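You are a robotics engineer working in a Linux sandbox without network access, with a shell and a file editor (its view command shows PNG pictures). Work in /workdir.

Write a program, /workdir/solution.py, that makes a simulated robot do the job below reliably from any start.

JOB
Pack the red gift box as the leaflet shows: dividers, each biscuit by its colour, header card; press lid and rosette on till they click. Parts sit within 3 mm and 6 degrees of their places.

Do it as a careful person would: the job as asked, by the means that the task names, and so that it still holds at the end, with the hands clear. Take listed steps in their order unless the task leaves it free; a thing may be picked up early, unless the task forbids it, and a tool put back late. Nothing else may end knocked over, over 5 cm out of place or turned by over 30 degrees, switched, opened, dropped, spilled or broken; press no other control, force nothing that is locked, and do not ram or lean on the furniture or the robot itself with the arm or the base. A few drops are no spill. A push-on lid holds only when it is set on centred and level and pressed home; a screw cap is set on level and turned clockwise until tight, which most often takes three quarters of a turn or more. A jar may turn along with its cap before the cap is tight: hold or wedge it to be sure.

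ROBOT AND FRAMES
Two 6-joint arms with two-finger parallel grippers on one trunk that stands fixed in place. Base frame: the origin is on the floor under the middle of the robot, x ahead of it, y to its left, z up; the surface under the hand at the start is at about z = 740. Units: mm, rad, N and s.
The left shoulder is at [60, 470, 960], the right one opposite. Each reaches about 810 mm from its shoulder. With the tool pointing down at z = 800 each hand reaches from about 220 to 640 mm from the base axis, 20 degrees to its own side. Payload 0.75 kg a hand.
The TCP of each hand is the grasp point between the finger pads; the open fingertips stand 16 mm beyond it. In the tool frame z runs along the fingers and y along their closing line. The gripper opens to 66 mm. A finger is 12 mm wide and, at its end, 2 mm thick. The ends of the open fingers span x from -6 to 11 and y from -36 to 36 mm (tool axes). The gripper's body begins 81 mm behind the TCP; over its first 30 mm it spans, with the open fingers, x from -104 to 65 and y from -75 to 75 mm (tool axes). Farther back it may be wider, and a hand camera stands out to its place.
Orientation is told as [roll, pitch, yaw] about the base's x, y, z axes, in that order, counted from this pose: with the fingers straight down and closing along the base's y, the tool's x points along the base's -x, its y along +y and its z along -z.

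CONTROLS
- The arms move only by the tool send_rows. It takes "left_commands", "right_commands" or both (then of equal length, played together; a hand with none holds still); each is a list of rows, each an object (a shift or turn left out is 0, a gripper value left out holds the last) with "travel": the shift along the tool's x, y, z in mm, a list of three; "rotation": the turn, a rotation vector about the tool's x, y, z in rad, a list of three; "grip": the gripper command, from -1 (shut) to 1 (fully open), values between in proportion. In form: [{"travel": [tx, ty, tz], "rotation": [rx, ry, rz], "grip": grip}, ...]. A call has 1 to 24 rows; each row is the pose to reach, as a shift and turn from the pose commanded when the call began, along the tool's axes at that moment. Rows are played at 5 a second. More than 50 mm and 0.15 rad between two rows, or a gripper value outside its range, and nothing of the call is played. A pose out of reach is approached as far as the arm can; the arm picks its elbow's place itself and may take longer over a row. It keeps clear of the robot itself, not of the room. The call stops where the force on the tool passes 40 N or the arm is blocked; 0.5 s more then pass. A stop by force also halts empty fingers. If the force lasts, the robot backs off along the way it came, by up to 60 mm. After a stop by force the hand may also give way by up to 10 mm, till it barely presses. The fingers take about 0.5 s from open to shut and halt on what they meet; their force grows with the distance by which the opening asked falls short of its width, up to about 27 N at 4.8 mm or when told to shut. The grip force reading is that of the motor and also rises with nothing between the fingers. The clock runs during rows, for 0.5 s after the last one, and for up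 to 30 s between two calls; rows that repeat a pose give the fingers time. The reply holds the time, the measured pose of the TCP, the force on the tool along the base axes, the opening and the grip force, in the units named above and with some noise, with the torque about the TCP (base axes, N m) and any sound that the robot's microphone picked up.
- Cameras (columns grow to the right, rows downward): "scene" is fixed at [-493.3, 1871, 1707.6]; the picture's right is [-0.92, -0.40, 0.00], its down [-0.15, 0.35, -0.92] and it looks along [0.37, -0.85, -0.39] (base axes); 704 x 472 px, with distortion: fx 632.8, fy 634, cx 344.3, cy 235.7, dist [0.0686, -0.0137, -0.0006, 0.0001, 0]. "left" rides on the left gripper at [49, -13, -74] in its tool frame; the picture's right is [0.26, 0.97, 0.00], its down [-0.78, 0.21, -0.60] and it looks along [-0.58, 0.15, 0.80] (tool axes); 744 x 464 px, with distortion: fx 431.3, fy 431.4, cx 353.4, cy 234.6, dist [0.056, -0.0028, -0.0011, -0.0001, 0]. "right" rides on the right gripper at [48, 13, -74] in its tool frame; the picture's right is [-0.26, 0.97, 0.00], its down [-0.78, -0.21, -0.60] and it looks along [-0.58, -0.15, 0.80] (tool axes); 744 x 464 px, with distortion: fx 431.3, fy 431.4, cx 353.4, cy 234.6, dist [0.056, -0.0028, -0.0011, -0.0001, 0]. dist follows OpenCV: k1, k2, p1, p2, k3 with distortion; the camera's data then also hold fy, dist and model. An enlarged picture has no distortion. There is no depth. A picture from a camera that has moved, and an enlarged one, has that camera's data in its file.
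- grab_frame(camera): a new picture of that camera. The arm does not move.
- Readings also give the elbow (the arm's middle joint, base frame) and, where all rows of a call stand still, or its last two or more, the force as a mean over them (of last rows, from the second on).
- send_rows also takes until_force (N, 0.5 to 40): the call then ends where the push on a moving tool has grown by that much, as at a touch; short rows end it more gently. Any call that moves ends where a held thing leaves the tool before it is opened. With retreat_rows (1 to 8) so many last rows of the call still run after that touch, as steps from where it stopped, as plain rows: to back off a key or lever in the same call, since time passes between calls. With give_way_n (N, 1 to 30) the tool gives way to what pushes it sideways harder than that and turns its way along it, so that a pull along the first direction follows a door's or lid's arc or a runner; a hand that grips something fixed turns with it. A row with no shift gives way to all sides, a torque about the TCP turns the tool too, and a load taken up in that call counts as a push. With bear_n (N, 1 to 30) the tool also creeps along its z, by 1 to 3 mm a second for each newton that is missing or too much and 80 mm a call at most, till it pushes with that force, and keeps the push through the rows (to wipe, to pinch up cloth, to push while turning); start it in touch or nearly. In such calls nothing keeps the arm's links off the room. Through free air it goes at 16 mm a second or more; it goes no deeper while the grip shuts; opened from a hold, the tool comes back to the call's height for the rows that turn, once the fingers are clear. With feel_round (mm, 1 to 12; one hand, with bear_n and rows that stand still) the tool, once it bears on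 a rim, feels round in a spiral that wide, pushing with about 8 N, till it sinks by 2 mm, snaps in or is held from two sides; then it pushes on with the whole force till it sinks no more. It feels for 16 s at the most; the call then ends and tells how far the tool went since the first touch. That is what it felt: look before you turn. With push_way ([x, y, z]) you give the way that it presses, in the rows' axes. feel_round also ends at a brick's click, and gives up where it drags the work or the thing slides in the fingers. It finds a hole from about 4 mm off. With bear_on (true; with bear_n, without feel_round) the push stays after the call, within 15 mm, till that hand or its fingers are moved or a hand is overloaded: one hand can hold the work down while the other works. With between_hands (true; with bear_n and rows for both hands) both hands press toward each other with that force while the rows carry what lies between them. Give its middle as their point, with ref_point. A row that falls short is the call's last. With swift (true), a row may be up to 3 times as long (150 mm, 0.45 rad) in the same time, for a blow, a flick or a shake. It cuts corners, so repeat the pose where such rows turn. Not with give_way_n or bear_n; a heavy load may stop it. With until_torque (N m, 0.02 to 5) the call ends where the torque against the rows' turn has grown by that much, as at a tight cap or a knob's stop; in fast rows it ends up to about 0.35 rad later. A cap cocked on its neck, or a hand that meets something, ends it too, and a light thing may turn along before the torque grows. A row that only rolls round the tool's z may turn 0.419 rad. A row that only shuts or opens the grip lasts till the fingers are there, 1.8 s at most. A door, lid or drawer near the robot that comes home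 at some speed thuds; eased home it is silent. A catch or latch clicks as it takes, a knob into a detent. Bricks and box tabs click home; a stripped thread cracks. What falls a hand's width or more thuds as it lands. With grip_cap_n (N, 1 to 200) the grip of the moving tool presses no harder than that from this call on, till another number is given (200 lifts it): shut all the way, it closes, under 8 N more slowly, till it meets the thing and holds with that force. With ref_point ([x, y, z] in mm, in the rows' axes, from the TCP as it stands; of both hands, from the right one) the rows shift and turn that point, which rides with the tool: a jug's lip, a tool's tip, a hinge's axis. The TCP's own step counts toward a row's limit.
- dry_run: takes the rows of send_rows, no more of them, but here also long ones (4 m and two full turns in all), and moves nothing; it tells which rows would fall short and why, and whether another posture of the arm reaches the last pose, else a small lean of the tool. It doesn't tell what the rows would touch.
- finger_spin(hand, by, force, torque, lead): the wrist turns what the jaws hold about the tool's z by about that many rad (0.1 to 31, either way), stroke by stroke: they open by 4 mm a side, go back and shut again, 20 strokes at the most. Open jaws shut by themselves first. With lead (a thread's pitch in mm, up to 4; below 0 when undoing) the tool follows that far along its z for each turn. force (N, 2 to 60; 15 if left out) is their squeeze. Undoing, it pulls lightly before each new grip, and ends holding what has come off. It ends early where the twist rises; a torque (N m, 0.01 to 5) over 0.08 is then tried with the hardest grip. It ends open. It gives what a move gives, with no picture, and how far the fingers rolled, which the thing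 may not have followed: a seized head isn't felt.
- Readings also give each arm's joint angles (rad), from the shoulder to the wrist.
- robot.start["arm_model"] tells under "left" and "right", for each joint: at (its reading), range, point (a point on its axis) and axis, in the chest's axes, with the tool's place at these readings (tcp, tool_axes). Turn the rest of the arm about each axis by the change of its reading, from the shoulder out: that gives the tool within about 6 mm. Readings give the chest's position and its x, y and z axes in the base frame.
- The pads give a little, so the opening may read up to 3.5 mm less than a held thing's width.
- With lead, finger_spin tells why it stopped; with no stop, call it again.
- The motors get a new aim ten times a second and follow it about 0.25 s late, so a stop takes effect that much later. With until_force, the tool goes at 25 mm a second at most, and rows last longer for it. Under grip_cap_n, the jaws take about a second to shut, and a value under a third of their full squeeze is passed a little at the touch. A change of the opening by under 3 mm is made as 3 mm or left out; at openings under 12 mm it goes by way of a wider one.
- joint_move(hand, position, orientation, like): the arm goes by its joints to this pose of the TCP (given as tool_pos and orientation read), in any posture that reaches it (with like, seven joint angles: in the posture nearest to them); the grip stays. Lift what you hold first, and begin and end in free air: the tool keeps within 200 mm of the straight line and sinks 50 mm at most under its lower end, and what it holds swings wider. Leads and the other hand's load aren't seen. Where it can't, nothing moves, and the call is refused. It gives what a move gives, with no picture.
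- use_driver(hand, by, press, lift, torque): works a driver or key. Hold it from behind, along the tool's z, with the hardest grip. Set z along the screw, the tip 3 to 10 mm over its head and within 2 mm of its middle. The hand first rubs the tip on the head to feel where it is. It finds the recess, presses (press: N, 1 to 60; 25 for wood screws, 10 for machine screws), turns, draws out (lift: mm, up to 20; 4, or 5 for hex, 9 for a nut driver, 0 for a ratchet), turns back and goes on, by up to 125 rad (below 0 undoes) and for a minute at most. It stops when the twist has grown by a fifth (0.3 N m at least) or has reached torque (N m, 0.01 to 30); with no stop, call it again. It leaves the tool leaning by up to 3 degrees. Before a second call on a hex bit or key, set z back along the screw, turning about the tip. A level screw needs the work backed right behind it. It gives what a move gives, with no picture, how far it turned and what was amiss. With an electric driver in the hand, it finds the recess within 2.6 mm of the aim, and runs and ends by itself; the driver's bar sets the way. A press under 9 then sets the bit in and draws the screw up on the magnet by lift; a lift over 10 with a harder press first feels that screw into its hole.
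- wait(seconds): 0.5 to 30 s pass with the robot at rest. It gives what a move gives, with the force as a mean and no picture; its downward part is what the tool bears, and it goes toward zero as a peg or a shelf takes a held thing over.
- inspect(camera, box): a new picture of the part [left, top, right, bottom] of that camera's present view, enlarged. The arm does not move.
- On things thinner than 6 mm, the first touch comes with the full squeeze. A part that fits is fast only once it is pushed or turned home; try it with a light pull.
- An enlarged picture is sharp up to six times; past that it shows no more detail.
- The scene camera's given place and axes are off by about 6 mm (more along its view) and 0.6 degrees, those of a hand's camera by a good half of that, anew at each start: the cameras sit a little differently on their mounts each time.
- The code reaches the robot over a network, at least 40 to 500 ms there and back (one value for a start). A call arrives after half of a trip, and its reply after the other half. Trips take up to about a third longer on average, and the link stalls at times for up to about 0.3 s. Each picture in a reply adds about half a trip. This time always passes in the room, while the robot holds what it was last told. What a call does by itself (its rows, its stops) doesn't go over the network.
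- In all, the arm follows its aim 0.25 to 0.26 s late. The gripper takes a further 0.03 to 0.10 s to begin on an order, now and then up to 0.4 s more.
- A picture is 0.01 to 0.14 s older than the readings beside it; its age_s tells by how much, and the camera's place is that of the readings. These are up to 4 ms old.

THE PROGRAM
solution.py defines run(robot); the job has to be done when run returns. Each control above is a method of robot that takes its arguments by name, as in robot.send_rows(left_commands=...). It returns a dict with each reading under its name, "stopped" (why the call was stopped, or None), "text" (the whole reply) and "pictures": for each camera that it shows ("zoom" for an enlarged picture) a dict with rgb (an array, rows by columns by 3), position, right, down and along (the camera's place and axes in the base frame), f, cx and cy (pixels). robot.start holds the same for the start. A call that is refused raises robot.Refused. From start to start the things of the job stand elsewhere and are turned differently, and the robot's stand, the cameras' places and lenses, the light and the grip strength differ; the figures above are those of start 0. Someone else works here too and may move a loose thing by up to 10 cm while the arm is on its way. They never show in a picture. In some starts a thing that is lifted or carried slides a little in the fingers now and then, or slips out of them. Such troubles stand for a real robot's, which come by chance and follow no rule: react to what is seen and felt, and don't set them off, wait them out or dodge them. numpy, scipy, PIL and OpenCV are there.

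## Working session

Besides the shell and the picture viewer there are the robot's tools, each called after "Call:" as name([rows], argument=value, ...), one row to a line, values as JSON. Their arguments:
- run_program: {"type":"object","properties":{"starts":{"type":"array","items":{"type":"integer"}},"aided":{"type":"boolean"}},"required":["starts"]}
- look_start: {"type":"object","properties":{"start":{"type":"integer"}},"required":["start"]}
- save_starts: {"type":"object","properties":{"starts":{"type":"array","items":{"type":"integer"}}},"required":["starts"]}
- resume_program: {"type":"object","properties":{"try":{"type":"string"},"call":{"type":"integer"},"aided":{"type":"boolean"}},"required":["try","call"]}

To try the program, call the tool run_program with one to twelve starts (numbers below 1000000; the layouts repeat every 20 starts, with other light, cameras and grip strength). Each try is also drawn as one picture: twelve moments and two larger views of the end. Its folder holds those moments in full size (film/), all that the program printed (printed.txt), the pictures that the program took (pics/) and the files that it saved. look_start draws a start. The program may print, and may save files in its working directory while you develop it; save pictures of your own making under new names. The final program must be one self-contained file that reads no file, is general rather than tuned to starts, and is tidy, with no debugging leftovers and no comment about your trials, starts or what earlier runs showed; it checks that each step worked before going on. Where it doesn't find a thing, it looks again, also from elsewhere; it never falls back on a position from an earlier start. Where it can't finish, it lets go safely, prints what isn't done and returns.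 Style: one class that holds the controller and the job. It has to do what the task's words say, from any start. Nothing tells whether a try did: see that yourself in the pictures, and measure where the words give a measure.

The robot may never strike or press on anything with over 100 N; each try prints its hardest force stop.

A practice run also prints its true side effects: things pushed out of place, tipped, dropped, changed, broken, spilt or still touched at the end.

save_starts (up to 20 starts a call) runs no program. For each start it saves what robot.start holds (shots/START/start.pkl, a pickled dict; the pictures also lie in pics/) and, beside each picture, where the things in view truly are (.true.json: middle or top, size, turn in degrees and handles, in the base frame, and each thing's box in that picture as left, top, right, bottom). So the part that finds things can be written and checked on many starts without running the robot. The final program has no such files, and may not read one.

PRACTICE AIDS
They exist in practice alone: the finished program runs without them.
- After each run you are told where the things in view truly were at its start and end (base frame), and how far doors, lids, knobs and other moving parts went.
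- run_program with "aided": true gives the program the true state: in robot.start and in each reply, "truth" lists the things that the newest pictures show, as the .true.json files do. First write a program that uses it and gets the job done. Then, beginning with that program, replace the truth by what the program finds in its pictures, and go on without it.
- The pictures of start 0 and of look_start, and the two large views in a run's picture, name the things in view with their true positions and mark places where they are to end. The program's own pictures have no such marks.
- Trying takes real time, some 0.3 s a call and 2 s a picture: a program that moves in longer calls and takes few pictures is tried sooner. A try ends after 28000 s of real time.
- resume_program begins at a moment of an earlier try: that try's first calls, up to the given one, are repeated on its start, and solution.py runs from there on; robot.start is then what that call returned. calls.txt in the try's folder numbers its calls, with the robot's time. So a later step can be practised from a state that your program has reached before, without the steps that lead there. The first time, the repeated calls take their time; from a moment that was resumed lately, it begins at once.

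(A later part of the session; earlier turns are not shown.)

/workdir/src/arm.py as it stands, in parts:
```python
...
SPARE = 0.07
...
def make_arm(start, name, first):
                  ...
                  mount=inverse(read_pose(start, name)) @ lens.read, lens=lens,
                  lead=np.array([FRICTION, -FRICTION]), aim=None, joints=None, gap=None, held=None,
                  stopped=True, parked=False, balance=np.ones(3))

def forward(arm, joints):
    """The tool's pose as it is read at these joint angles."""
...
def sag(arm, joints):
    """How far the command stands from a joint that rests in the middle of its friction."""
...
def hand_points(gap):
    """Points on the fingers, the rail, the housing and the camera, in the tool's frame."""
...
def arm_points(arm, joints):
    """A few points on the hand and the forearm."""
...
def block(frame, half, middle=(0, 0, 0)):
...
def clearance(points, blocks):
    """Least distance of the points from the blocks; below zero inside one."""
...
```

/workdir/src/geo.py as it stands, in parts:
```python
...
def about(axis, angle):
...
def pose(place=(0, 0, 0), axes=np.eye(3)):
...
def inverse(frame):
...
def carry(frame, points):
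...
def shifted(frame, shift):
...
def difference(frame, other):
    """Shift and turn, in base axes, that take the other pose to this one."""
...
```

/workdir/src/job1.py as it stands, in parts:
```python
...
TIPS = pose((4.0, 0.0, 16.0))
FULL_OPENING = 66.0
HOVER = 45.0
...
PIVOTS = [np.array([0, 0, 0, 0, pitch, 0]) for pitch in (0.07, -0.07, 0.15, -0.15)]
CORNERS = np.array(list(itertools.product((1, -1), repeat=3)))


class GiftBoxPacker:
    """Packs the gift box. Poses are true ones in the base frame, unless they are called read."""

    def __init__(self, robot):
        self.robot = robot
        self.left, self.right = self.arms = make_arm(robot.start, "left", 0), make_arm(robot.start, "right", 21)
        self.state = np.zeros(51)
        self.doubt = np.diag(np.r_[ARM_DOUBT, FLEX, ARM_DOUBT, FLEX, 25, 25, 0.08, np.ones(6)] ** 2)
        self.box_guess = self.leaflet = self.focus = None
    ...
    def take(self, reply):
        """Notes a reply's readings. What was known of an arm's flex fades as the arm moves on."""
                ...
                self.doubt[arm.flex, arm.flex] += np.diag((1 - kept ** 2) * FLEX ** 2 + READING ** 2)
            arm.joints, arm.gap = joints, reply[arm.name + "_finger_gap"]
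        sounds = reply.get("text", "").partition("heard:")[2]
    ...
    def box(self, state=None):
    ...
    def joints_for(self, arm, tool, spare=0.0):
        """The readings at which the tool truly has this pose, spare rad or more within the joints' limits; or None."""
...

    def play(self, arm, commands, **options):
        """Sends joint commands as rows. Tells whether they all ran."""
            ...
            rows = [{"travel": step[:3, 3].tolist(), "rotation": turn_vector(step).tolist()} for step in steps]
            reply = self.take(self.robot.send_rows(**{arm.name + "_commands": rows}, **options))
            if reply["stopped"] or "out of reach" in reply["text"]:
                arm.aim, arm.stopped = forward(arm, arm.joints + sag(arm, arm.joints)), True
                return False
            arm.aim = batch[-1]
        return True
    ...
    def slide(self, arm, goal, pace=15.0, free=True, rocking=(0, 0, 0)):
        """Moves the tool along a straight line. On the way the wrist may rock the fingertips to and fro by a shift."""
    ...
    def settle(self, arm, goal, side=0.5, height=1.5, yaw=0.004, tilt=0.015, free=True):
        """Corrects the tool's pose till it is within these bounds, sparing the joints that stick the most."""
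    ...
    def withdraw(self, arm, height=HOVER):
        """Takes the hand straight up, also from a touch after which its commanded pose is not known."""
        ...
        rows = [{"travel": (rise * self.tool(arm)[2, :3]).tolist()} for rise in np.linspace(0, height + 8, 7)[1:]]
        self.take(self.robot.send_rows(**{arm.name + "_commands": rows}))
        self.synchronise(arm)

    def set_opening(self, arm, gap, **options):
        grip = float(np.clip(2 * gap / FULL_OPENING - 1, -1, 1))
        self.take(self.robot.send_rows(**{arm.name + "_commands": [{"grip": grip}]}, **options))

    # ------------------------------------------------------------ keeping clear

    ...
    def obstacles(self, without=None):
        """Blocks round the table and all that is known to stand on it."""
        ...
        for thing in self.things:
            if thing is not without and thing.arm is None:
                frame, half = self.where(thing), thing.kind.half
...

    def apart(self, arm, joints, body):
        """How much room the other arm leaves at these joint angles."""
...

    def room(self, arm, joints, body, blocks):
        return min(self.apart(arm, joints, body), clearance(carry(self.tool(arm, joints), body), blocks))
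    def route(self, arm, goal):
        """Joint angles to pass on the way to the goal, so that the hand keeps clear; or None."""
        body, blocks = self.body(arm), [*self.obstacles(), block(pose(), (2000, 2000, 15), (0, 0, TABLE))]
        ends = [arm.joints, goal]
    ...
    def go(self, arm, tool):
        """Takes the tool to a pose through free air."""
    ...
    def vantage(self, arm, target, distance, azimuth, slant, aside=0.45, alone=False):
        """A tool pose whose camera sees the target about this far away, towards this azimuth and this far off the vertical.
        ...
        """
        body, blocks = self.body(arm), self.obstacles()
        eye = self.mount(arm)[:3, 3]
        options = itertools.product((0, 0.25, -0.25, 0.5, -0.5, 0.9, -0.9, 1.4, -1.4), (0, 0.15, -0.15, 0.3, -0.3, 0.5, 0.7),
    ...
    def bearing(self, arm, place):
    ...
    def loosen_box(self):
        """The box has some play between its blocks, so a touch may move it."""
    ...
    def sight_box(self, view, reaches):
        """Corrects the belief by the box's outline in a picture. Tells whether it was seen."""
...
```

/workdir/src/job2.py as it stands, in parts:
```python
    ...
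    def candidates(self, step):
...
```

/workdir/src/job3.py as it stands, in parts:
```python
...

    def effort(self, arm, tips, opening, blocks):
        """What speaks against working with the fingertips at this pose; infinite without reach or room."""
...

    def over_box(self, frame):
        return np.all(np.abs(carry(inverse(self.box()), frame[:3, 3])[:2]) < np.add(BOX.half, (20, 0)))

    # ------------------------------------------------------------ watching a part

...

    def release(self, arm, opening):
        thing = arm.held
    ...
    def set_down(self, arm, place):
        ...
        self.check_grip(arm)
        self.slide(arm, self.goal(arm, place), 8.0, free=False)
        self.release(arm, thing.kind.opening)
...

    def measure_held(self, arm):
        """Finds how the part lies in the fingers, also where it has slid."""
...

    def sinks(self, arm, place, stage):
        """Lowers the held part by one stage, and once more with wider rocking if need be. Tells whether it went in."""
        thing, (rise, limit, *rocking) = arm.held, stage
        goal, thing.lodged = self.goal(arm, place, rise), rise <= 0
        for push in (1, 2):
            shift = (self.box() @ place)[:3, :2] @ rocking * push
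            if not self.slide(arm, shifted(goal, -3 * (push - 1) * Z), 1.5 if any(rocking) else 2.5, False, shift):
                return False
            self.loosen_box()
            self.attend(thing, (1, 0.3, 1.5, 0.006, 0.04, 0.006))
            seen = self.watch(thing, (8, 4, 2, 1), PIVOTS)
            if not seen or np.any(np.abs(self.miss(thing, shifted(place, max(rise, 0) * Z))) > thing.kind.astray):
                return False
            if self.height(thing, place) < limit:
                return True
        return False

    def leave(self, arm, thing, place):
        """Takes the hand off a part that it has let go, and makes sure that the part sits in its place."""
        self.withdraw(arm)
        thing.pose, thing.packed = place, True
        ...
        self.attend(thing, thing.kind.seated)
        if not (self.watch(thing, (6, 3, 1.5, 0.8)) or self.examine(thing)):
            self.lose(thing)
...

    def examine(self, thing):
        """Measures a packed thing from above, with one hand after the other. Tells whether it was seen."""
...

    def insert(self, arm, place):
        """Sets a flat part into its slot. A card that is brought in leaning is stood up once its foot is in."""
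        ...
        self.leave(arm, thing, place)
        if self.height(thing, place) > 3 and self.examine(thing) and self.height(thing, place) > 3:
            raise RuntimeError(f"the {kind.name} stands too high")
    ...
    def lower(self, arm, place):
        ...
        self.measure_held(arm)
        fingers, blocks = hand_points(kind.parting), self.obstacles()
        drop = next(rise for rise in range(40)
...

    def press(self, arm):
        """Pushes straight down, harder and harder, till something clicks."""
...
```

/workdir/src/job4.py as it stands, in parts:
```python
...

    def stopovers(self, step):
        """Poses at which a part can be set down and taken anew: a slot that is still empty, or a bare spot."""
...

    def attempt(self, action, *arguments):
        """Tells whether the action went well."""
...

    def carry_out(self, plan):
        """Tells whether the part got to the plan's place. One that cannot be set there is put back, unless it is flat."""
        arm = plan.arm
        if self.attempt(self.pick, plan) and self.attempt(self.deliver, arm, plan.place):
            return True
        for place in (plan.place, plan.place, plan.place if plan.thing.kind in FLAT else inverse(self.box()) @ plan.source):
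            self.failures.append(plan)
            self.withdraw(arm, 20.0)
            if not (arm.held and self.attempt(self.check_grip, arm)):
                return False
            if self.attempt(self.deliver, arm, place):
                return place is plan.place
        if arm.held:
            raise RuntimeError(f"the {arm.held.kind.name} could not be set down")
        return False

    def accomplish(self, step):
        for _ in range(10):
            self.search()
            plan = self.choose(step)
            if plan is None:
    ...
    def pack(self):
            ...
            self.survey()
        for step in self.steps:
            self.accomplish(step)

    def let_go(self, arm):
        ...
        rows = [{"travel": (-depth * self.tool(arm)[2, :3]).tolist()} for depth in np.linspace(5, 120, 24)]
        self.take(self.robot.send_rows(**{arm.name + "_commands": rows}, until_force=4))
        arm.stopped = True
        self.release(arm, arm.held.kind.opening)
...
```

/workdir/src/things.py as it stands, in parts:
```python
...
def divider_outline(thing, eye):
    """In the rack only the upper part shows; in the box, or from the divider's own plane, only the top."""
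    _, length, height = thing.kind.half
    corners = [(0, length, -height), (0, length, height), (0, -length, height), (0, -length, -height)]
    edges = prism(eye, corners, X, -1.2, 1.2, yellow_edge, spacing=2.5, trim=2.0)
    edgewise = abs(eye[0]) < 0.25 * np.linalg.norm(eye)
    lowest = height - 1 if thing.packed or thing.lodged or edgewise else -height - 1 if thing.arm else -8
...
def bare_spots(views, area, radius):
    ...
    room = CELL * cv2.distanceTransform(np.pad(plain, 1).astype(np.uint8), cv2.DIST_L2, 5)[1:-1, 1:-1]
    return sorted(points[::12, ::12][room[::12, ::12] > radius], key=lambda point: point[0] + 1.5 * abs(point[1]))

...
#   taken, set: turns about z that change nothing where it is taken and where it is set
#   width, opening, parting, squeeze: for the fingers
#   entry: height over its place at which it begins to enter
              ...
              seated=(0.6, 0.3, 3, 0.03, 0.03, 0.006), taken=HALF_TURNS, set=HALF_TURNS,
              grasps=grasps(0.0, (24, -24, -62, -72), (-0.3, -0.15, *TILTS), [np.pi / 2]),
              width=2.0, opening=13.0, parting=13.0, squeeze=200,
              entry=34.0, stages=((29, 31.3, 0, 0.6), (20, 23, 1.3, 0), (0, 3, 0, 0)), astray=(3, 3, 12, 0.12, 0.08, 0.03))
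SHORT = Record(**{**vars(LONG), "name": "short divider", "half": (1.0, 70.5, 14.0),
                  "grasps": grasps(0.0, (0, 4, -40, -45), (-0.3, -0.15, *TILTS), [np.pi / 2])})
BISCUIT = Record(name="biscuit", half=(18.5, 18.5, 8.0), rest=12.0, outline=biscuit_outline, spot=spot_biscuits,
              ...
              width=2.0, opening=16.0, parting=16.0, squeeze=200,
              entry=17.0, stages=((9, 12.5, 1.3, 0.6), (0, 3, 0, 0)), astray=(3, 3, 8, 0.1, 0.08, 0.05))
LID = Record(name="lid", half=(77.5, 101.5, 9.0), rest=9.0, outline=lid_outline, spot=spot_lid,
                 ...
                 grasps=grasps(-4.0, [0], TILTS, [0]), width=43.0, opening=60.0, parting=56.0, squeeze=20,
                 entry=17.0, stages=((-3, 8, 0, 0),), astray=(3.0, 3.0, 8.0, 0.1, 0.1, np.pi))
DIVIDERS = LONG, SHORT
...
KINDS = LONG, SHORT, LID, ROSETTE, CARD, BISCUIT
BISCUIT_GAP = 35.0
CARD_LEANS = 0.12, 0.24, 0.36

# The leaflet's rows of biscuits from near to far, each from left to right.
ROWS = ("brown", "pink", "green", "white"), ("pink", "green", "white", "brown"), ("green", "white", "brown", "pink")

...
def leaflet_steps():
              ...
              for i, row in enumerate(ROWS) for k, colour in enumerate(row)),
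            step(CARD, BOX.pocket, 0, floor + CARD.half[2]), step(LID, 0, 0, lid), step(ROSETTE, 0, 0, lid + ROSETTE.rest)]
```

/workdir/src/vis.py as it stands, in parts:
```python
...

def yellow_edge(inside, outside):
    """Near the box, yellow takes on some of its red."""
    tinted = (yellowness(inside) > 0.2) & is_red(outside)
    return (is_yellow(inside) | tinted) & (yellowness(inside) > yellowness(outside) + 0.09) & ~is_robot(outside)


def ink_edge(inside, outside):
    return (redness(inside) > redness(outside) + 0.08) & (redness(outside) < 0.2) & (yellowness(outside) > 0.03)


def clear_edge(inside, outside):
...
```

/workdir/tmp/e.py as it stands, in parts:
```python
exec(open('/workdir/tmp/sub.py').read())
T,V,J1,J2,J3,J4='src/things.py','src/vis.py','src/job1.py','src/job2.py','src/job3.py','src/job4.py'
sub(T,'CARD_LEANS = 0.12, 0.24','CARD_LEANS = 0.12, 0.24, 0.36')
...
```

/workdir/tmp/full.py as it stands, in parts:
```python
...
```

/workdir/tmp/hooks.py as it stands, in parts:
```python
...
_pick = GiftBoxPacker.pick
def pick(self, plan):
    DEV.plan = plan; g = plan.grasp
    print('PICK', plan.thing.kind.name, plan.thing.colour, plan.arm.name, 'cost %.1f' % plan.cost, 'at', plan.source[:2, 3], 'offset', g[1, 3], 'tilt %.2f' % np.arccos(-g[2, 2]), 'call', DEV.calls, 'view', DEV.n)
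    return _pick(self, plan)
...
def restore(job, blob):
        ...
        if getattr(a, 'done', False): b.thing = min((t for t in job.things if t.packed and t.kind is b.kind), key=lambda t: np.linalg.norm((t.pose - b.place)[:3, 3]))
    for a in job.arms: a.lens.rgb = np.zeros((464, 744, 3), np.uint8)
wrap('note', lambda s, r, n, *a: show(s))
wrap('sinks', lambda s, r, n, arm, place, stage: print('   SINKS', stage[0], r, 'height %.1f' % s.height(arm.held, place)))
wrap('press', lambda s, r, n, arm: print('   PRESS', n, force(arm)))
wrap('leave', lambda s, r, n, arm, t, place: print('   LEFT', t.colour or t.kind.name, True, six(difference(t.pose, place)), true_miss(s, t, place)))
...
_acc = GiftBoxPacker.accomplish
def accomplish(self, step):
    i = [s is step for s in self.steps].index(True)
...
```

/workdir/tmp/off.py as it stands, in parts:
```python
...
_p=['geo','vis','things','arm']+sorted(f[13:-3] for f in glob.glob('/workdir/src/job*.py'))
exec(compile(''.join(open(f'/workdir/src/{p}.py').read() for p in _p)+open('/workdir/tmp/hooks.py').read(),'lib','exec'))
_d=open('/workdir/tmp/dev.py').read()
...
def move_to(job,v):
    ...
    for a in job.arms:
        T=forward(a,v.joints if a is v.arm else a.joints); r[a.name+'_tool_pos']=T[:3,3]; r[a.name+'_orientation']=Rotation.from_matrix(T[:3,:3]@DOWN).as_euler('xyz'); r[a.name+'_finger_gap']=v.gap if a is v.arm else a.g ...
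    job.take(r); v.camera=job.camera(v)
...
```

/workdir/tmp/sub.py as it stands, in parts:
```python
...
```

View /workdir/tmp/a.jpg

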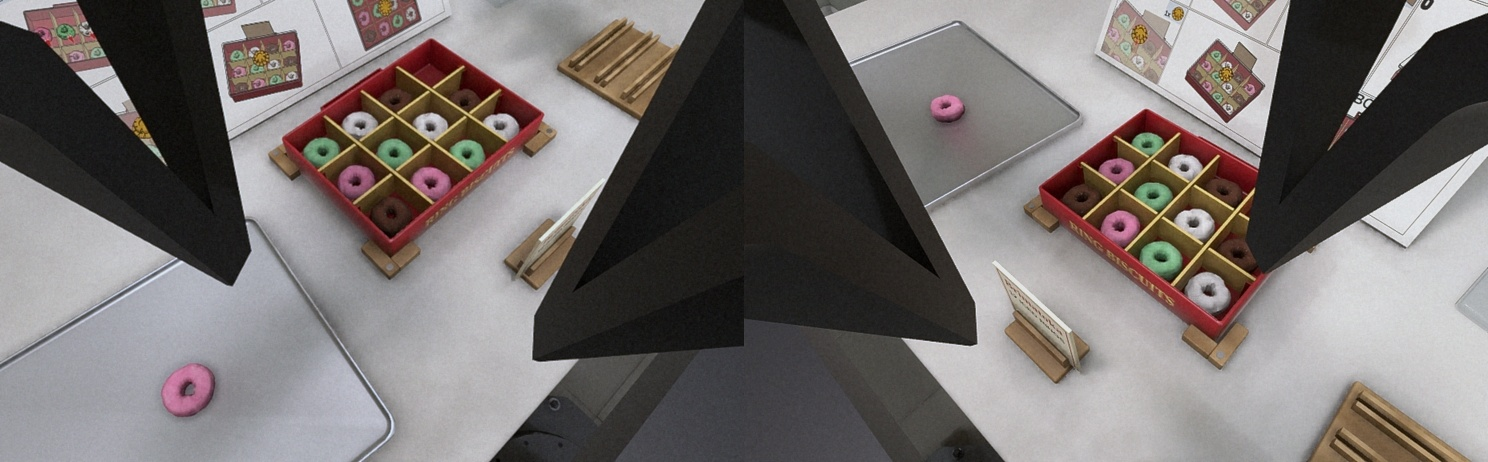

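```bash
cd /workdir && grep -h -A0 'RES' runs/02*/dev.txt runs/02*/printed.txt | cut -c1-220; grep -h -B8 'RES nudge' runs/02[3-7]*/dev.txt | cut -c1-160 | tail -48
```

```text
RES -3 42 (1.0 -0.8 g36.5/36.5) (-0.1 -0.5 g36.5/36.5) (1.5 -0.2 g36.5/36.5) (0.1 -0.8 g36.5/36.5) (1.4 -0.7 g36.5/36.5)
--
RES 0 42 (-0.3 -0.9 g36.2/36.2) (0.3 -0.6 g36.2/36.2) (0.3 -0.9 g36.2/36.2) (-0.2 -1.3 g36.2/36.2) (-0.2 -0.6 g36.2/36.2)
--
RES 2.5 42 (0.7 1.2 g34.8/1.4) (1.1 1.5 g33.8/14.6) (1.4 2.7 g34.8/15.9) (1.8 2.6 g34.3/5.7) (0.9 2.6 g33.8/13.2)
--
RES 2.5 48 (1.2 1.6 g31.9/0.8) (0.6 1.4 g33.8/0.0) (1.0 1.5 g31.9/18.9) (3.3 1.1 g34.0/10.8) (2.5 1.1 g32.4/13.5)
--
RES 0 48 (-0.1 -0.5 g35.9/35.9) (0.8 -1.1 g35.9/35.9) (0.1 -0.6 g35.6/35.6) (0.0 -0.8 g35.9/35.9) (0.3 -0.5 g35.6/35.6)
--
RES nudge 4 (3, 0, 0) down [ 2.12 -0.39 -0.52] [-3.  4.  2.] dragged [ 2.81 -1.05 -0.74] moved [ 0.17 -0.66]
--
RES nudge 4 (0, -3, 0) down [ 1.72 -0.85 -0.6 ] [ 0. -1.  1.] dragged [ 2.17 -3.54 -0.48] moved [ 0.23 -2.39]
--
RES nudge 8 (-3, 0, 0) down [ 3.36 -1.29 -0.94] [-0.  1. 12.] dragged [ 3.6  -2.12 -0.81] moved [ 1.47 -2.4 ]
--
RES nudge 8 (0, 3, 0) down [ 2.58 -1.22 -0.66] [-8.  6. 13.] dragged [ 0.99  3.   -7.52] moved [1.06 0.15]
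--
RES nudge 12 (3, 3, 0) down [ 2.78 -2.59 -9.85] [ 6. -3. -1.] dragged [  2.15   2.67 -12.17] moved [-0.98 -1.99]
   sight True v29 66/65 rest 0/0 s0 97% in box [-69.7 375.2 12.0 | 0.1 -0.2 -34.4] 
RES 0 48 (-0.1 -0.5 g35.9/35.9) (0.8 -1.1 g35.9/35.9) (0.1 -0.6 g35.6/35.6) (0.0 -0.8 g35.9/35.9) (0.3 -0.5 g35.6/35.6)
   slide True [1.7 0.6 0.7 | -0.2 -0.1 -0.0] [ 6. -3. -3.] gap 0.0 call 624
   settle 2 True [-0.0 0.0 0.2 | -0.0 0.1 -0.0]
   slide True [2.1 -0.4 3.5 | -0.2 -0.4 0.1] [-3.  4.  2.] gap 0.0 call 627
   slide True [-0.2 -1.0 3.3 | -0.3 -0.2 -0.1] [-3.  1.  6.] gap 0.0 call 628
   slide True [-0.2 0.9 0.3 | 0.1 0.0 0.2] [-2.  1. -1.] gap 0.0 call 629
   sight True v30 68/64 rest 0/0 s0 100% in box [-69.5 374.5 12.0 | 0.3 -0.5 -34.4] 
RES nudge 4 (3, 0, 0) down [ 2.12 -0.39 -0.52] [-3.  4.  2.] dragged [ 2.81 -1.05 -0.74] moved [ 0.17 -0.66]
   slide True [1.5 0.7 -0.8 | 0.0 -0.1 -0.2] [ 6. -2. -4.] gap 0.0 call 633
   settle 1 True [-0.0 0.3 -0.5 | 0.1 0.2 0.2]
   slide True [1.7 -0.9 3.4 | -0.3 -0.5 -0.3] [ 0. -1.  1.] gap 0.0 call 635
   slide True [2.2 -0.5 3.5 | -0.1 -0.3 -0.1] [-0.  1.  4.] gap 0.0 call 636
   slide True [-1.2 0.1 -0.7 | -0.2 0.2 -0.2] [-4.  1. -1.] gap 0.0 call 637
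   sight True v31 66/65 rest 0/0 s0 96% in box [-69.3 372.1 12.0 | 0.4 -0.7 -34.4] 
RES nudge 4 (0, -3, 0) down [ 1.72 -0.85 -0.6 ] [ 0. -1.  1.] dragged [ 2.17 -3.54 -0.48] moved [ 0.23 -2.39]
   slide True [0.7 -1.4 -0.2 | -0.3 -0.2 -0.4] [-2. -0. -1.] gap 0.0 call 641
   settle 1 True [0.2 0.0 -0.2 | -0.2 0.2 0.0]
   slide True [3.4 -1.3 7.1 | -0.5 -0.7 0.0] [-0.  1. 12.] gap 0.0 call 643
   slide True [6.6 -2.1 7.2 | -0.8 -1.3 -0.2] [-0.  2. 10.] gap 0.0 call 644
   slide True [-0.5 -1.2 0.6 | -0.1 0.0 -0.2] [ 2. -2. -2.] gap 0.0 call 645
   sight True v32 61/60 rest 0/0 s0 100% in box [-67.8 369.6 12.0 | 0.6 -0.9 -34.4] 
RES nudge 8 (-3, 0, 0) down [ 3.36 -1.29 -0.94] [-0.  1. 12.] dragged [ 3.6  -2.12 -0.81] moved [ 1.47 -2.4 ]
   slide True [-1.1 0.1 -1.5 | 0.1 0.2 -0.3] [-2.  1. -3.] gap 0.0 call 649
   settle 1 True [-0.5 0.1 -0.7 | -0.2 0.2 0.0]
   slide True [2.6 -1.2 7.3 | -0.2 -0.6 0.1] [-8.  6. 13.] gap 0.0 call 651
   call 652 send_rows stopped: None | left joints allow a turn about the tool's z of: [2.967, -2.967] heard: crash
   slide True [1.0 -0.0 0.5 | 0.0 0.1 0.3] [-1.  1. -1.] gap 0.0 call 652
   slide True [0.1 -0.4 0.2 | 0.0 0.0 -0.0] [ 1.  0. -3.] gap 0.0 call 653
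   sight True v33 29/56 rest 0/0 s3 46% in box [-66.7 369.7 12.4 | 0.5 -1.0 -34.4] 
RES nudge 8 (0, 3, 0) down [ 2.58 -1.22 -0.66] [-8.  6. 13.] dragged [ 0.99  3.   -7.52] moved [1.06 0.15]
   slide True [-0.9 0.1 1.2 | 0.1 -0.0 0.2] [-1.  2.  1.] gap 0.0 call 657
   settle 5 True [-0.0 0.5 0.6 | 0.0 -0.3 0.1]
   slide True [2.8 -2.6 2.1 | -0.4 -0.4 0.0] [ 6. -3. -1.] gap 0.0 call 663
   slide True [-0.8 -0.3 -0.2 | 0.0 0.4 0.0] [ 0. -1. -1.] gap 0.0 call 664
   slide True [0.6 -1.3 1.5 | -0.1 -0.0 0.3] [-0.  0. -1.] gap 0.0 call 665
   sight True v34 28/55 rest 0/0 s0 53% in box [-67.7 367.7 12.5 | 0.4 -1.0 -34.4] 
RES nudge 12 (3, 3, 0) down [ 2.78 -2.59 -9.85] [ 6. -3. -1.] dragged [  2.15   2.67 -12.17] moved [-0.98 -1.99]
```

```bash
cd /workdir && cat > tmp/r3.py <<'E'
exec(open('tmp/off.py').read())
run='031_start18'
V,M=load(run); job=job_at(V[153]['state']); v=get_view(run,V[152],job); im=v.rgb[::-1,::-1]
for x in range(190,212,2): p=im[150,x]; print(x,p.round(),'%.2f %.2f'%(redness(p),yellowness(p)),is_yellow(p))
for name,(y,x) in dict(face=(200,400),right=(250,630),wood=(150,490),wood2=(120,500),wood3=(160,530),long=(400,280)).items(): p=im[y-1:y+2,x-1:x+2].mean((0,1)); print(name,p.round(),'%.2f %.2f'%(redness(p),yellowness(p)),is_yellow(p))
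E
python tmp/r3.py
```

```text
190 [224. 226. 228.] -0.02 -0.01 False
192 [224. 223. 224.] -0.00 -0.01 False
194 [154. 135. 117.] 0.11 0.11 False
196 [130.  98.  59.] 0.21 0.32 False
198 [132.  99.  59.] 0.21 0.33 False
200 [135. 102.  59.] 0.21 0.34 False
202 [134. 100.  57.] 0.21 0.34 False
204 [134. 100.  60.] 0.21 0.32 False
206 [134. 100.  57.] 0.21 0.34 False
208 [131.  98.  55.] 0.21 0.35 False
210 [134.  99.  59.] 0.22 0.33 False
face [116.  83.  41.] 0.24 0.38 True
right [86. 62. 35.] 0.21 0.31 False
wood [204. 172. 130.] 0.14 0.21 False
wood2 [116.  94.  71.] 0.15 0.19 False
wood3 [175. 144. 102.] 0.16 0.24 False
long [228. 202. 126.] 0.10 0.34 True
```

```bash
cd /workdir && rm -rf src_bak2 && cp -r src src_bak2 && cat > tmp/e1.py <<'E'
exec(open('tmp/sub.py').read())
V,T,A='src/vis.py','src/things.py','src/arm.py'; J1,J2,J3,J4=('src/job%d.py'%i for i in (1,2,3,4))
cut(V,'def yellow_edge','def ink_edge','''def yellow_edge(inside, outside):
    """Near the box, yellow takes on some of its red."""
    return (yellowness(inside) > np.maximum(0.19, yellowness(outside) + 0.09)) & ~is_robot(outside)


def pure_yellow_edge(inside, outside):
    return yellow_edge(inside, outside) & is_yellow(inside)


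''')
sub(T,'''    edges = prism(eye, corners, X, -1.2, 1.2, yellow_edge, spacing=2.5, trim=2.0)
''','''    test = yellow_edge if thing.packed or thing.lodged or thing.arm else pure_yellow_edge
    edges = prism(eye, corners, X, -1.2, 1.2, test, spacing=2.5, trim=2.0)
''')
sub(T,'"""In the rack only the upper part shows;','"""In the wooden rack only the upper part shows;')
sub(T,'''grasps=grasps(0.0, (24, -24, -62, -72), (-0.3, -0.15, *TILTS), [np.pi / 2]),
''','''grasps=grasps(-2.5, (24, -24, -62, -72), (-0.3, -0.15, *TILTS), [np.pi / 2]),
              offer=grasps(-2.5, [-80], [0.75], [np.pi / 2]),
''')
sub(T,'''grasps(0.0, (0, 4, -40, -45), (-0.3, -0.15, *TILTS), [np.pi / 2])})''','''grasps(-2.5, (0, 4, -40, -45), (-0.3, -0.15, *TILTS), [np.pi / 2]),
                  "offer": grasps(-2.5, [-56], [0.75], [np.pi / 2])})''')
sub(T,'(0, 3, 0, 0)), astray=(3, 3, 12, 0.12, 0.08, 0.03))','(0, 10, 0, 0)), astray=(4, 5, 12, 0.12, 0.08, 0.03))')
sub(T,'(0, 3, 0, 0)), astray=(3, 3, 8, 0.1, 0.08, 0.05))','(0, 8, 0, 0)), astray=(3, 5, 8, 0.1, 0.08, 0.05))')
sub(T,'entry=17.0, stages=((-3, 8, 0, 0),)','entry=15.0, stages=((-1, 6, 0, 0),)')
sub(T,'step(ROSETTE, 0, 0, lid + ROSETTE.rest)','step(ROSETTE, 0, 0, lid + KNOB - 1)')
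sub(T,'#   width, opening,','#   grasps, offer: how it is held to be set down, and to be handed to the other hand\n#   width, opening,')
sub(T,'CARD_LEANS = 0.12, 0.24, 0.36\n','''CARD_LEANS = 0.12, 0.24, 0.36
TOUCHES = grasps(0.0, [0], TILTS[:4], ALL_ROUND[::2])
MEETINGS = [pose((x, y, 110)) for x in (-10, -55, -100) for y in (0, -40, 40)]
''')
sub(T,'points[::12, ::12][room[::12, ::12] > radius]','points[::8, ::8][room[::8, ::8] > radius]')
sub(A,'aim=None, joints=None, gap=None, held=None,','aim=None, joints=None, gap=None, load=None, held=None,')

sub(J1,'''arm.joints, arm.gap = joints, reply[arm.name + "_finger_gap"]''','''arm.joints, arm.gap, arm.load = joints, reply[arm.name + "_finger_gap"], reply[arm.name + "_ft_force"][2]''')
sub(J1,'''    def play(self''','''    def send(self, arm, rows, **options):
        """Tells whether the rows all ran. Where they did not, the commanded pose is known only roughly."""
        reply = self.take(self.robot.send_rows(**{arm.name + "_commands": rows}, **options))
        halted = reply["stopped"] or "out of reach" in reply["text"]
        if halted:
            arm.aim, arm.stopped = forward(arm, arm.joints + sag(arm, arm.joints)), True
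        return not halted

    def play(self''')
cut(J1,'''            reply = self.take(self.robot.send_rows(**{arm.name + "_commands": rows}, **options))
            if reply''','''            arm.aim = batch''','''            if not self.send(arm, rows):
                return False
''')
sub(J1,'def play(self, arm, commands, **options):','def play(self, arm, commands):')
sub(J1,'''        self.take(self.robot.send_rows(**{arm.name + "_commands": rows}))
        self.synchronise''','''        self.send(arm, rows)
        self.synchronise''')
cut(J1,'''        grip = float(np.clip(2 * gap''','''    # ------------------------------------------------------------ keeping clear''','''        rows = [{"grip": float(np.clip(2 * gap / FULL_OPENING - 1, -1, 1))}]
        if not self.send(arm, rows, **options):
            self.send(arm, rows, **options)

''')
sub(J1,'if thing is not without and thing.arm is None:','if thing is not without:')
cut(J1,'    def apart(','    def room(','''    def apart(self, arm, joints, body, others=None):
        """How much room the other arm leaves at these joint angles, where it is or at the others."""
        other = self.other(arm)
        theirs = arm_points(other, other.joints if others is None else others)
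        return min(cdist(arm_points(arm, joints), theirs).min() - 70,
                   cdist(carry(self.tool(arm, joints), body), theirs).min() - 35)

''')
sub(J1,'[*self.obstacles(), block(pose(), (2000, 2000, 15)','[*self.obstacles(arm.held), block(pose(), (2000, 2000, 15)')
sub(J1,'''body, blocks = self.body(arm), self.obstacles()
''','''body, blocks = self.body(arm), self.obstacles(arm.held)
''')

cut(J3,'    def effort(','    def over_box(','''    def effort(self, arm, tips, opening, blocks, others=None):
        """What speaks against working with the fingertips at this pose; infinite without reach or room.

        The other arm counts only where its joint angles are given.
        """
        tool, body = tips @ inverse(TIPS), hand_points(opening)
        low, high = (self.joints_for(arm, shifted(tool, rise * Z), SPARE) for rise in (0, HOVER))
        if low is None or high is None:
            return np.inf
        room = clearance(carry(tool, body), blocks)
        if others is not None:
            room = min(room, *(self.apart(arm, joints, hand_points(FULL_OPENING), others) - 12 for joints in (low, high)))
        if room < 1.5:
            return np.inf
        stretch = 0.3 / (low[2] - arm.bend) ** 2 + 0.05 / (arm.limits[1, 1] - low[1])
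        return (low[5] / 2.5) ** 2 + low[3] ** 2 + stretch + 3 / room

    def plan(self, thing, source, target, arms, giver=None):
        """The easiest way for one of the arms to take a thing from one pose to another, or None.

        The giver's joint angles are those of the other arm, where that holds the thing at the source.
        """
        kind, blocks, plans = thing.kind, self.obstacles(thing), []
        packing = self.in_box(target)
        ends = ((target, kind.set if packing else kind.taken, kind.parting, 29.0 * (packing and kind is BISCUIT), None),
                (source, kind.taken, kind.opening, 0.0, giver))
        for arm, (grasp, cost) in itertools.product(arms, kind.offer if in_air(target) else kind.grasps):
            frames = []
            cost += sum(2 + 3 * (arm is failed.arm and grasp is failed.grasp) for failed in self.failures
                        if np.linalg.norm((failed.source - source)[:3, 3]) < 20)
            for frame, yaws, opening, rise, others in ends:
                options = [frame @ pose(axes=about(Z, yaw)) for yaw in yaws]
                efforts = [self.effort(arm, shifted(option, rise * Z) @ grasp, opening, blocks, others) for option in options]
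                cost += min(efforts)
                if cost == np.inf:
                    break
                frames.append(options[np.argmin(efforts)])
            else:
                plans.append(Record(cost=cost, arm=arm, thing=thing, grasp=grasp, source=frames[1], meeting=None,
                                    place=inverse(self.box()) @ frames[0]))
        return cheapest(plans)

''')
cut(J3,'    def over_box(','    # ------------------------------------------------------------ watching','''    def in_box(self, frame):
        over = np.all(np.abs(carry(inverse(self.box()), frame[:3, 3])[:2]) < np.add(BOX.half, (20, 0)))
        return over and not in_air(frame)

''')
cut(J3,'    def pick(','    def release(','''    def close_on(self, plan):
        """Aims the plan's hand at the part by sight, and shuts it there. Tells whether the part was seen."""
        arm, thing, kind = plan.arm, plan.thing, plan.thing.kind

        def goal(rise=0.0):
            return shifted(self.where(thing) @ plan.grasp @ inverse(TIPS), rise * Z)

        self.set_opening(arm, FULL_OPENING, grip_cap_n=200)
        self.go(arm, goal(HOVER))
        if kind is CARD:
            self.observe(arm, kind, self.where(thing))
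        self.attend_held(thing, 0.3) if thing.arm else self.attend(thing, kind.loose)
        if not self.sight(thing, [self.snap(each) for each in (self.arms if kind is CARD else [arm])], (12, 7, 3, 1.5, 1)):
            return False
        self.set_opening(arm, kind.opening)
        above = kind.half[2] - plan.grasp[2, 3] + 4
        self.slide(arm, goal(above))
        self.settle(arm, goal(above), 1.0, 2.5, 0.015)
        while True:
            self.slide(arm, goal(), 8.0)
            self.settle(arm, goal(), 0.6, 1.2, 0.008)
            self.set_opening(arm, 0.0, grip_cap_n=kind.squeeze)
            if kind is not BISCUIT or arm.gap > BISCUIT_GAP or not self.take_lower(thing):
                return True
            self.set_opening(arm, kind.opening)

    def take_lower(self, thing):
        """Takes a biscuit to lie on the table, not on the tray. Tells whether that is news."""
        height, thing.pose[2, 3] = thing.pose[2, 3], TABLE + BISCUIT.half[2]
        return height > thing.pose[2, 3] + 2

    def hold(self, plan):
        """Notes that the plan's hand has the part."""
        arm, thing = plan.arm, plan.thing
        held = inverse(self.tool(arm) @ TIPS) @ self.where(thing)
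        thing.pose, thing.arm, thing.lodged, arm.held = pose(held[:3, 3] * (1, 0, 1), plan.grasp[:3, :3].T), arm, False, thing

    def pick(self, plan):
        arm, thing = plan.arm, plan.thing
        thing.pose, thing.lodged, thing.packed = plan.source.copy(), thing.packed, False
        if thing.kind is BISCUIT and any(np.linalg.norm((failed.source - plan.source)[:3, 3]) < 20 for failed in self.failures):
            self.take_lower(thing)
        if not self.close_on(plan):
            self.lose(thing)
            raise RuntimeError(f"the {thing.kind.name} is not where it was")
        self.hold(plan)
        self.check_grip(arm)
        self.withdraw(arm)
        self.check_grip(arm)

    def hand_over(self, plan):
        """Passes the held part to the other hand at the plan's meeting place, and makes the plan that hand's."""
        giver, taker, thing = plan.arm, self.other(plan.arm), plan.thing
        self.go(giver, self.goal(giver, plan.meeting))
        self.observe(giver, thing.kind, self.where(thing))
        self.measure_held(giver)
        self.slide(giver, self.goal(giver, plan.meeting))
        second = self.plan(thing, self.where(thing), self.box() @ plan.place, [taker], giver.joints)
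        if second is None:
            raise RuntimeError(f"the {taker.name} hand cannot get at the {thing.kind.name}")
        thing.pose = inverse(self.tool(giver) @ TIPS) @ second.source
        if not (self.close_on(second) and self.grips(taker, thing.kind)):
            self.set_opening(taker, thing.kind.opening)
            self.withdraw(taker)
            raise RuntimeError(f"the {taker.name} hand has missed the {thing.kind.name}")
        self.hold(second)
        giver.held, plan.arm, plan.place, plan.meeting = None, taker, second.place, None
        self.set_opening(giver, 2 * thing.kind.opening)
        self.slide(giver, self.tool(giver) @ pose(-60 * Z))

    def grips(self, arm, kind):
        return max(kind.width - 7, 0.5) < arm.gap < kind.width + 4

    def check_grip(self, arm):
        thing = arm.held
        if not self.grips(arm, thing.kind):
            self.release(arm, thing.kind.opening)
            self.lose(thing)
            raise RuntimeError(f"the {thing.kind.name} is not between the fingers")

''')
cut(J3,'''        self.slide(arm, self.goal(arm, place), 8.0, free=False)''','    def measure_held','''        self.slide(arm, self.goal(arm, place, 1.5), 8.0, free=False)
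        self.release(arm, thing.kind.opening)
        self.withdraw(arm)
        thing.pose = self.box() @ place

''')
cut(J3,'    def sinks(','    def leave(','''    def sinks(self, arm, place, stage):
        """Lowers the held part by one stage, and once more with wider rocking if need be. Tells whether it went in."""
        thing, (rise, limit, *rocking) = arm.held, stage
        goal, thing.lodged = self.goal(arm, place, rise), rise <= 0
        if rise > 0:
            self.settle(arm, self.goal(arm, place, self.miss(thing, place)[2]), 0.7, 3.0, 0.008, 0.04, free=False)
        for push in (1, 2):
            shift = (self.box() @ place)[:3, :2] @ rocking * push
            if not self.slide(arm, shifted(goal, -3 * (push - 1) * Z), 1.5 if any(rocking) else 2.5, False, shift):
                return False
            self.loosen_box()
            self.attend(thing, (1, 0.3, 1.5, 0.006, 0.04, 0.006))
            seen = self.watch(thing, (8, 4, 2, 1), PIVOTS) or thing.lodged
            if not seen or np.any(np.abs(self.miss(thing, shifted(place, max(rise, 0) * Z))) > thing.kind.astray):
                return False
            if self.height(thing, place) < limit:
                return True
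        return False

''')
sub(J3,'or self.examine(thing)):','or self.examine([thing])):')
cut(J3,'    def examine(','    def insert(','''    def examine(self, things):
        """Measures packed things from above, with one hand after the other. Lists those that were seen."""
        views, middle = [], np.mean([self.where(thing)[:3, 3] for thing in things], 0)
        for arm in self.arms:
            self.set_opening(arm, FULL_OPENING, grip_cap_n=200)
            tool = self.vantage(arm, middle, 210, self.bearing(arm, middle), 0.25, 0.35, alone=True)
            if tool is not None:
                self.go(arm, tool)
                views.append(self.snap(arm))
                self.sight_box(views[-1], (4, 2, 1))

        def seen(thing):
            self.attend(thing, thing.kind.seated)
            return self.sight(thing, views, (6, 3, 1.5, 0.8))
        return [thing for thing in things if views and seen(thing)]

    def touch(self, thing, point):
        """Brings the shut fingers of the handier arm to just over a point on a thing. Gives that arm, and its pose there."""
        blocks = self.obstacles(thing)
        choice = cheapest(Record(cost=2 * cost + self.effort(arm, pose(point) @ tips, 0.0, blocks), arm=arm, tips=tips)
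                          for arm in self.arms for tips, cost in TOUCHES)
        if choice.cost == np.inf:
            raise RuntimeError(f"no finger gets at the {thing.kind.name}")
        arm, tool = choice.arm, inverse(self.box()) @ pose(point) @ choice.tips @ inverse(TIPS)
        self.set_opening(arm, FULL_OPENING, grip_cap_n=200)
        self.go(arm, shifted(self.box() @ tool, HOVER * Z))
        self.sight_box(self.snap(arm), (4, 2, 1))
        self.set_opening(arm, 0.0)
        self.slide(arm, shifted(self.box() @ tool, 4 * Z), 8.0)
        self.settle(arm, shifted(self.box() @ tool, 4 * Z), 1.0, 1.5, 0.05, 0.03)
        return arm, self.box() @ tool

    def stroke(self, thing, point, shift):
        """Lays the fingertips lightly on a point of a thing, and moves them sideways."""
        arm, tool = self.touch(thing, point)
        load = arm.load
        for depth in np.arange(0.0, 6.0, 1.2):
            self.slide(arm, shifted(tool, -depth * Z), 2.0, free=False)
            if arm.load > load + 1.8 and difference(self.tool(arm), tool)[2] > 1 - depth:
                break
        self.settle(arm, shifted(self.tool(arm), shift), 0.4, 4.0, 0.1, 0.06, free=False)
        self.withdraw(arm)
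        self.loosen_box()

''')
sub(J3,'self.examine(thing) and self.height(thing, place) > 3:','self.examine([thing]) and self.height(thing, place) > 3:')
sub(J3,'hand_points(kind.parting), self.obstacles()','hand_points(kind.parting), self.obstacles(thing)')
cut(J3,'    def press(',None,'''    def centre_biscuits(self, steps):
        """Measures these steps' biscuits, and strokes each one that lies off its place towards it."""
        for _ in range(6):
            seen = self.examine([step.thing for step in steps])
            shifts = [(step, (self.box() @ step.place - self.where(step.thing))[:3, 3] * (1, 1, 0)) for step in steps]
            astray = [(step, shift) for step, shift in shifts
                      if np.linalg.norm(shift) > BISCUIT_PLAY and any(step.thing is thing for thing in seen)]
            if not astray:
                return
            for step, shift in astray:
                self.attempt(self.stroke, step.thing, carry(self.where(step.thing), BISCUIT.half[2] * Z), shift)
                step.thing.pose = step.place
        raise RuntimeError("a biscuit stays off its place")

    def press(self, arm):
        """Pushes straight down, harder and harder, till something clicks."""
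        clicks, arm.stopped = self.clicks, True
        for force in (14, 20, 26, 30):
            if self.clicks == clicks:
                self.send(arm, [{}] * 12, bear_n=force, push_way=(-self.tool(arm)[2, :3]).tolist())

    def press_on(self, arm, place):
        """Sets the lid or the rosette on and presses it home; the rosette, which slides in a grip, on its top."""
        thing, kind, clicks = arm.held, arm.held.kind, self.clicks
        self.go(arm, self.goal(arm, place, HOVER))
        self.observe(arm, kind, self.box() @ place)
        self.slide(arm, self.goal(arm, place, kind.entry + 10))
        for _ in range(5):
            self.line_up(arm, place)
            sunk = self.sinks(arm, place, *kind.stages)
            if sunk and kind is LID and self.clicks == clicks:
                self.press(arm)
            if self.clicks > clicks or sunk and kind is ROSETTE:
                break
            self.withdraw(arm, kind.entry + 10)
            self.loosen_box()
        else:
            raise RuntimeError(f"the {kind.name} does not go on")
        self.release(arm, kind.parting)
        self.leave(arm, thing, place)
        for _ in range(3):
            if self.clicks == clicks:
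                arm, _ = self.touch(thing, carry(self.box() @ place, (kind.half[2] + 2) * Z))
                self.press(arm)
                self.leave(arm, thing, place)
        if self.clicks == clicks:
            raise RuntimeError(f"the {kind.name} does not click home")
        thing.pose, self.focus = place, None
''')
sub(T,'BISCUIT_GAP = 35.0\n','BISCUIT_GAP = 35.0\nBISCUIT_PLAY = 2.0\n')
sub(J1,'''CORNERS = np.array(list(itertools.product((1, -1), repeat=3)))
''','''CORNERS = np.array(list(itertools.product((1, -1), repeat=3)))
EASY, RELAY = 3.2, 1.0


def in_air(frame):
    return frame[2, 3] > TABLE + 90


def cheapest(plans):
    return min(filter(None, plans), key=lambda plan: plan.cost, default=None)
''')

cut(J4,'    def stopovers(','    def attempt(','''    def stopovers(self, kind):
        """Poses at which a part can go from one hand to the other: in the air for a divider, else on a bare spot."""
        if kind in FLAT:
            return [self.box() @ meeting for meeting in MEETINGS if kind in DIVIDERS]
        for arm in self.arms:
            self.set_opening(arm, FULL_OPENING, grip_cap_n=200)
        depth = self.box()[0, 3] - 125
        views = [self.overlook(arm, (depth, arm.side * 70)) for arm in self.arms]
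        spots = bare_spots([view for view in views if view], ((depth + 30, 0), (130, 220)), kind.half[0] + 9)
        blocks = self.obstacles()[1:]
        return [pose((*spot[:2], TABLE + kind.half[2])) for spot in spots
                if clearance(spot[None], blocks) > kind.half[0] + 15 and clearance(spot[None] + 70 * Z, blocks) > 40]

    def easiest(self, things, target, extra=0.0):
        plan = cheapest(self.plan(thing, self.where(thing), target, self.arms) for thing in things)
        if plan:
            plan.cost += extra
        return plan

    def relay(self, things, stopover, place):
        """A plan by which one hand brings a part to the stopover, so that the other can take it to the place; or None."""
        first = self.easiest(things, stopover)
        if first is None:
            return None
        source = self.box() @ first.place
        giver = self.joints_for(first.arm, source @ first.grasp @ inverse(TIPS)) if in_air(stopover) else None
        second = self.plan(first.thing, source, self.box() @ place, [self.other(first.arm)], giver)
        if second is None:
            return None
        if in_air(stopover):
            first.meeting, first.place, first.cost = first.place, place, first.cost - first.thing.kind.offer[0][1]
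        first.cost = max(first.cost, second.cost) + RELAY
        return first

    def choose(self, step):
        """The easiest plan that takes a loose part to the step's place, or on its way there; or None."""
        things = self.candidates(step)
        things = [thing for thing in things if thing.packed and np.linalg.norm((thing.pose - step.place)[:3, 3]) < 24] or things
        plan = cheapest(self.easiest(things, self.box() @ (leaned(step.place, lean) if lean else step.place), lean and 2 + 10 * lean)
                        for lean in (0.0, *(CARD_LEANS if step.kind is CARD else ())))
        if things and (plan is None or plan.cost > EASY + (step.kind is not SHORT) * RELAY):
            relays = filter(None, (self.relay(things, stopover, step.place) for stopover in self.stopovers(step.kind)))
            plan = cheapest([plan, *itertools.islice(relays, 9)])
        return plan

    def deliver(self, plan):
        """Sets the held part at the plan's place."""
        if plan.meeting is not None:
            self.hand_over(plan)
        kind = plan.thing.kind
        setting = self.insert if kind in FLAT else self.lower if kind is BISCUIT else self.press_on
        (setting if self.in_box(self.box() @ plan.place) else self.set_down)(plan.arm, plan.place)

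''')
cut(J4,'    def carry_out(','    def accomplish(','''    def carry_out(self, plan):
        """Tells whether the part got to the plan's place. One that cannot be set there is put back, unless it is flat."""
        thing = plan.thing
        if self.attempt(self.pick, plan) and self.attempt(self.deliver, plan):
            return True
        for tries in range(1, 5):
            self.failures.append(plan)
            self.withdraw(plan.arm, 20.0)
            if not (thing.arm and self.attempt(self.check_grip, thing.arm)):
                return False
            if tries > 2 and thing.kind not in FLAT:
                self.set_down(thing.arm, inverse(self.box()) @ plan.source)
                return False
            if self.attempt(self.deliver, plan):
                return True
        if thing.arm:
            raise RuntimeError(f"the {thing.kind.name} could not be set down")
        return False

''')
sub(J4,'''        for step in self.steps:
            self.accomplish(step)
''','''        biscuits = [step for step in self.steps if step.kind is BISCUIT]
        for step in self.steps:
            self.accomplish(step)
            if step is biscuits[-1]:
                for side in (1, -1):
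                    self.attempt(self.centre_biscuits, [each for each in biscuits if side * each.place[1, 3] > 0])
''')
sub(J4,'''        self.take(self.robot.send_rows(**{arm.name + "_commands": rows}, until_force=4))
''','''        self.send(arm, rows, until_force=4)
''')
H='tmp/hooks.py'
sub(H,"'at', plan.source[:2, 3],","'at', plan.source[:2, 3], 'MEET' if plan.meeting is not None else '', 'to', plan.place[:3, 3],")
sub(H,"wrap('press',","""_close = GiftBoxPacker.close_on
def close_on(self, plan):
    DEV.plan = plan; g = plan.grasp
    if plan.thing.arm: print('TAKE', plan.arm.name, 'cost %.1f' % plan.cost, 'offset', g[1, 3], 'tilt %.2f' % np.arccos(-g[2, 2]), 'call', DEV.calls, 'view', DEV.n)
    return _close(self, plan)
GiftBoxPacker.close_on = close_on
def examined(s, r, n, things):
    for t in things:
        st = min(s.steps, key=lambda st: np.linalg.norm((st.place - t.pose)[:3, 3]) + 99 * (st.kind is not t.kind))
        print('   EXAM', t.colour or t.kind.name, any(t is u for u in r), six(difference(t.pose, st.place)), true_miss(s, t, st.place))
wrap('examine', examined)
wrap('stroke', lambda s, r, n, t, p, shift: print('   STROKE', t.colour, shift, n))
wrap('press',""")
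sub(H,"    for a in job.arms: a.lens.rgb = np.zeros((464, 744, 3), np.uint8)","    for a in job.arms: a.lens.rgb = np.zeros((464, 744, 3), np.uint8); a.load = 0.0")
sub('tmp/off.py',"r[a.name+'_finger_gap']=","r[a.name+'_ft_force']=[0,0,0]; r[a.name+'_finger_gap']=")
E
python tmp/e1.py && python tmp/build.py tmp/full.py
cat > tmp/p1.py <<'E'
exec(open('tmp/off.py').read())
import time
V,M=load('031_start27'); base=M['step1'][1]
for bx,by in ((444,-55),(444,45),(444,-155),(544,-55),(494,-5),(494,-155),(544,-5),(494,-55)):
    job=job_at(base); d=np.array([bx,by,TABLE])-job.box()[:3,3]; job.box_guess=shifted(job.box_guess,d); job.leaflet=shifted(job.leaflet,d)
    for t in job.things:
        if not t.packed: t.pose=shifted(t.pose,d)
    out=[]; t0=time.time()
    for step in job.steps[2:5]:
        direct=job.easiest(job.candidates(step),job.box()@step.place); p=job.choose(step)
        s='direct %s'%(direct and '%.1f'%direct.cost)
        if p and p.meeting is not None:
            src=job.box()@p.meeting; g=job.joints_for(p.arm,src@p.grasp@inverse(TIPS)); q=job.plan(p.thing,src,job.box()@p.place,[job.other(p.arm)],g)
            s+=' meet %.1f %s second %.1f off %d tilt %.2f'%(p.cost,p.meeting[:2,3],q.cost,q.grasp[1,3],np.arccos(-q.grasp[2,2]))
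        out.append(s)
    print(bx,by,' | '.join(out),'%.0fs'%(time.time()-t0))
E
python tmp/p1.py
```

```text
2013 lines
444 -55 direct 2.4 | direct 1.7 | direct 1.3 5s
444 45 direct 4.7 | direct 4.0 | direct 2.3 8s
444 -155 direct 1.4 | direct 1.3 | direct 1.2 5s
544 -55 direct 4.8 | direct 3.0 | direct 2.2 4s
494 -5 direct None meet 5.7 [-100.   40.] second 4.7 off -45 tilt 0.45 | direct 3.2 | direct 2.2 7s
494 -155 direct 1.8 | direct 1.4 | direct 1.3 5s
544 -5 direct None meet 6.6 [-100.   40.] second 5.6 off -45 tilt 0.45 | direct 4.9 | direct 3.0 5s
494 -55 direct 3.2 | direct 2.3 | direct 1.7 5s
```

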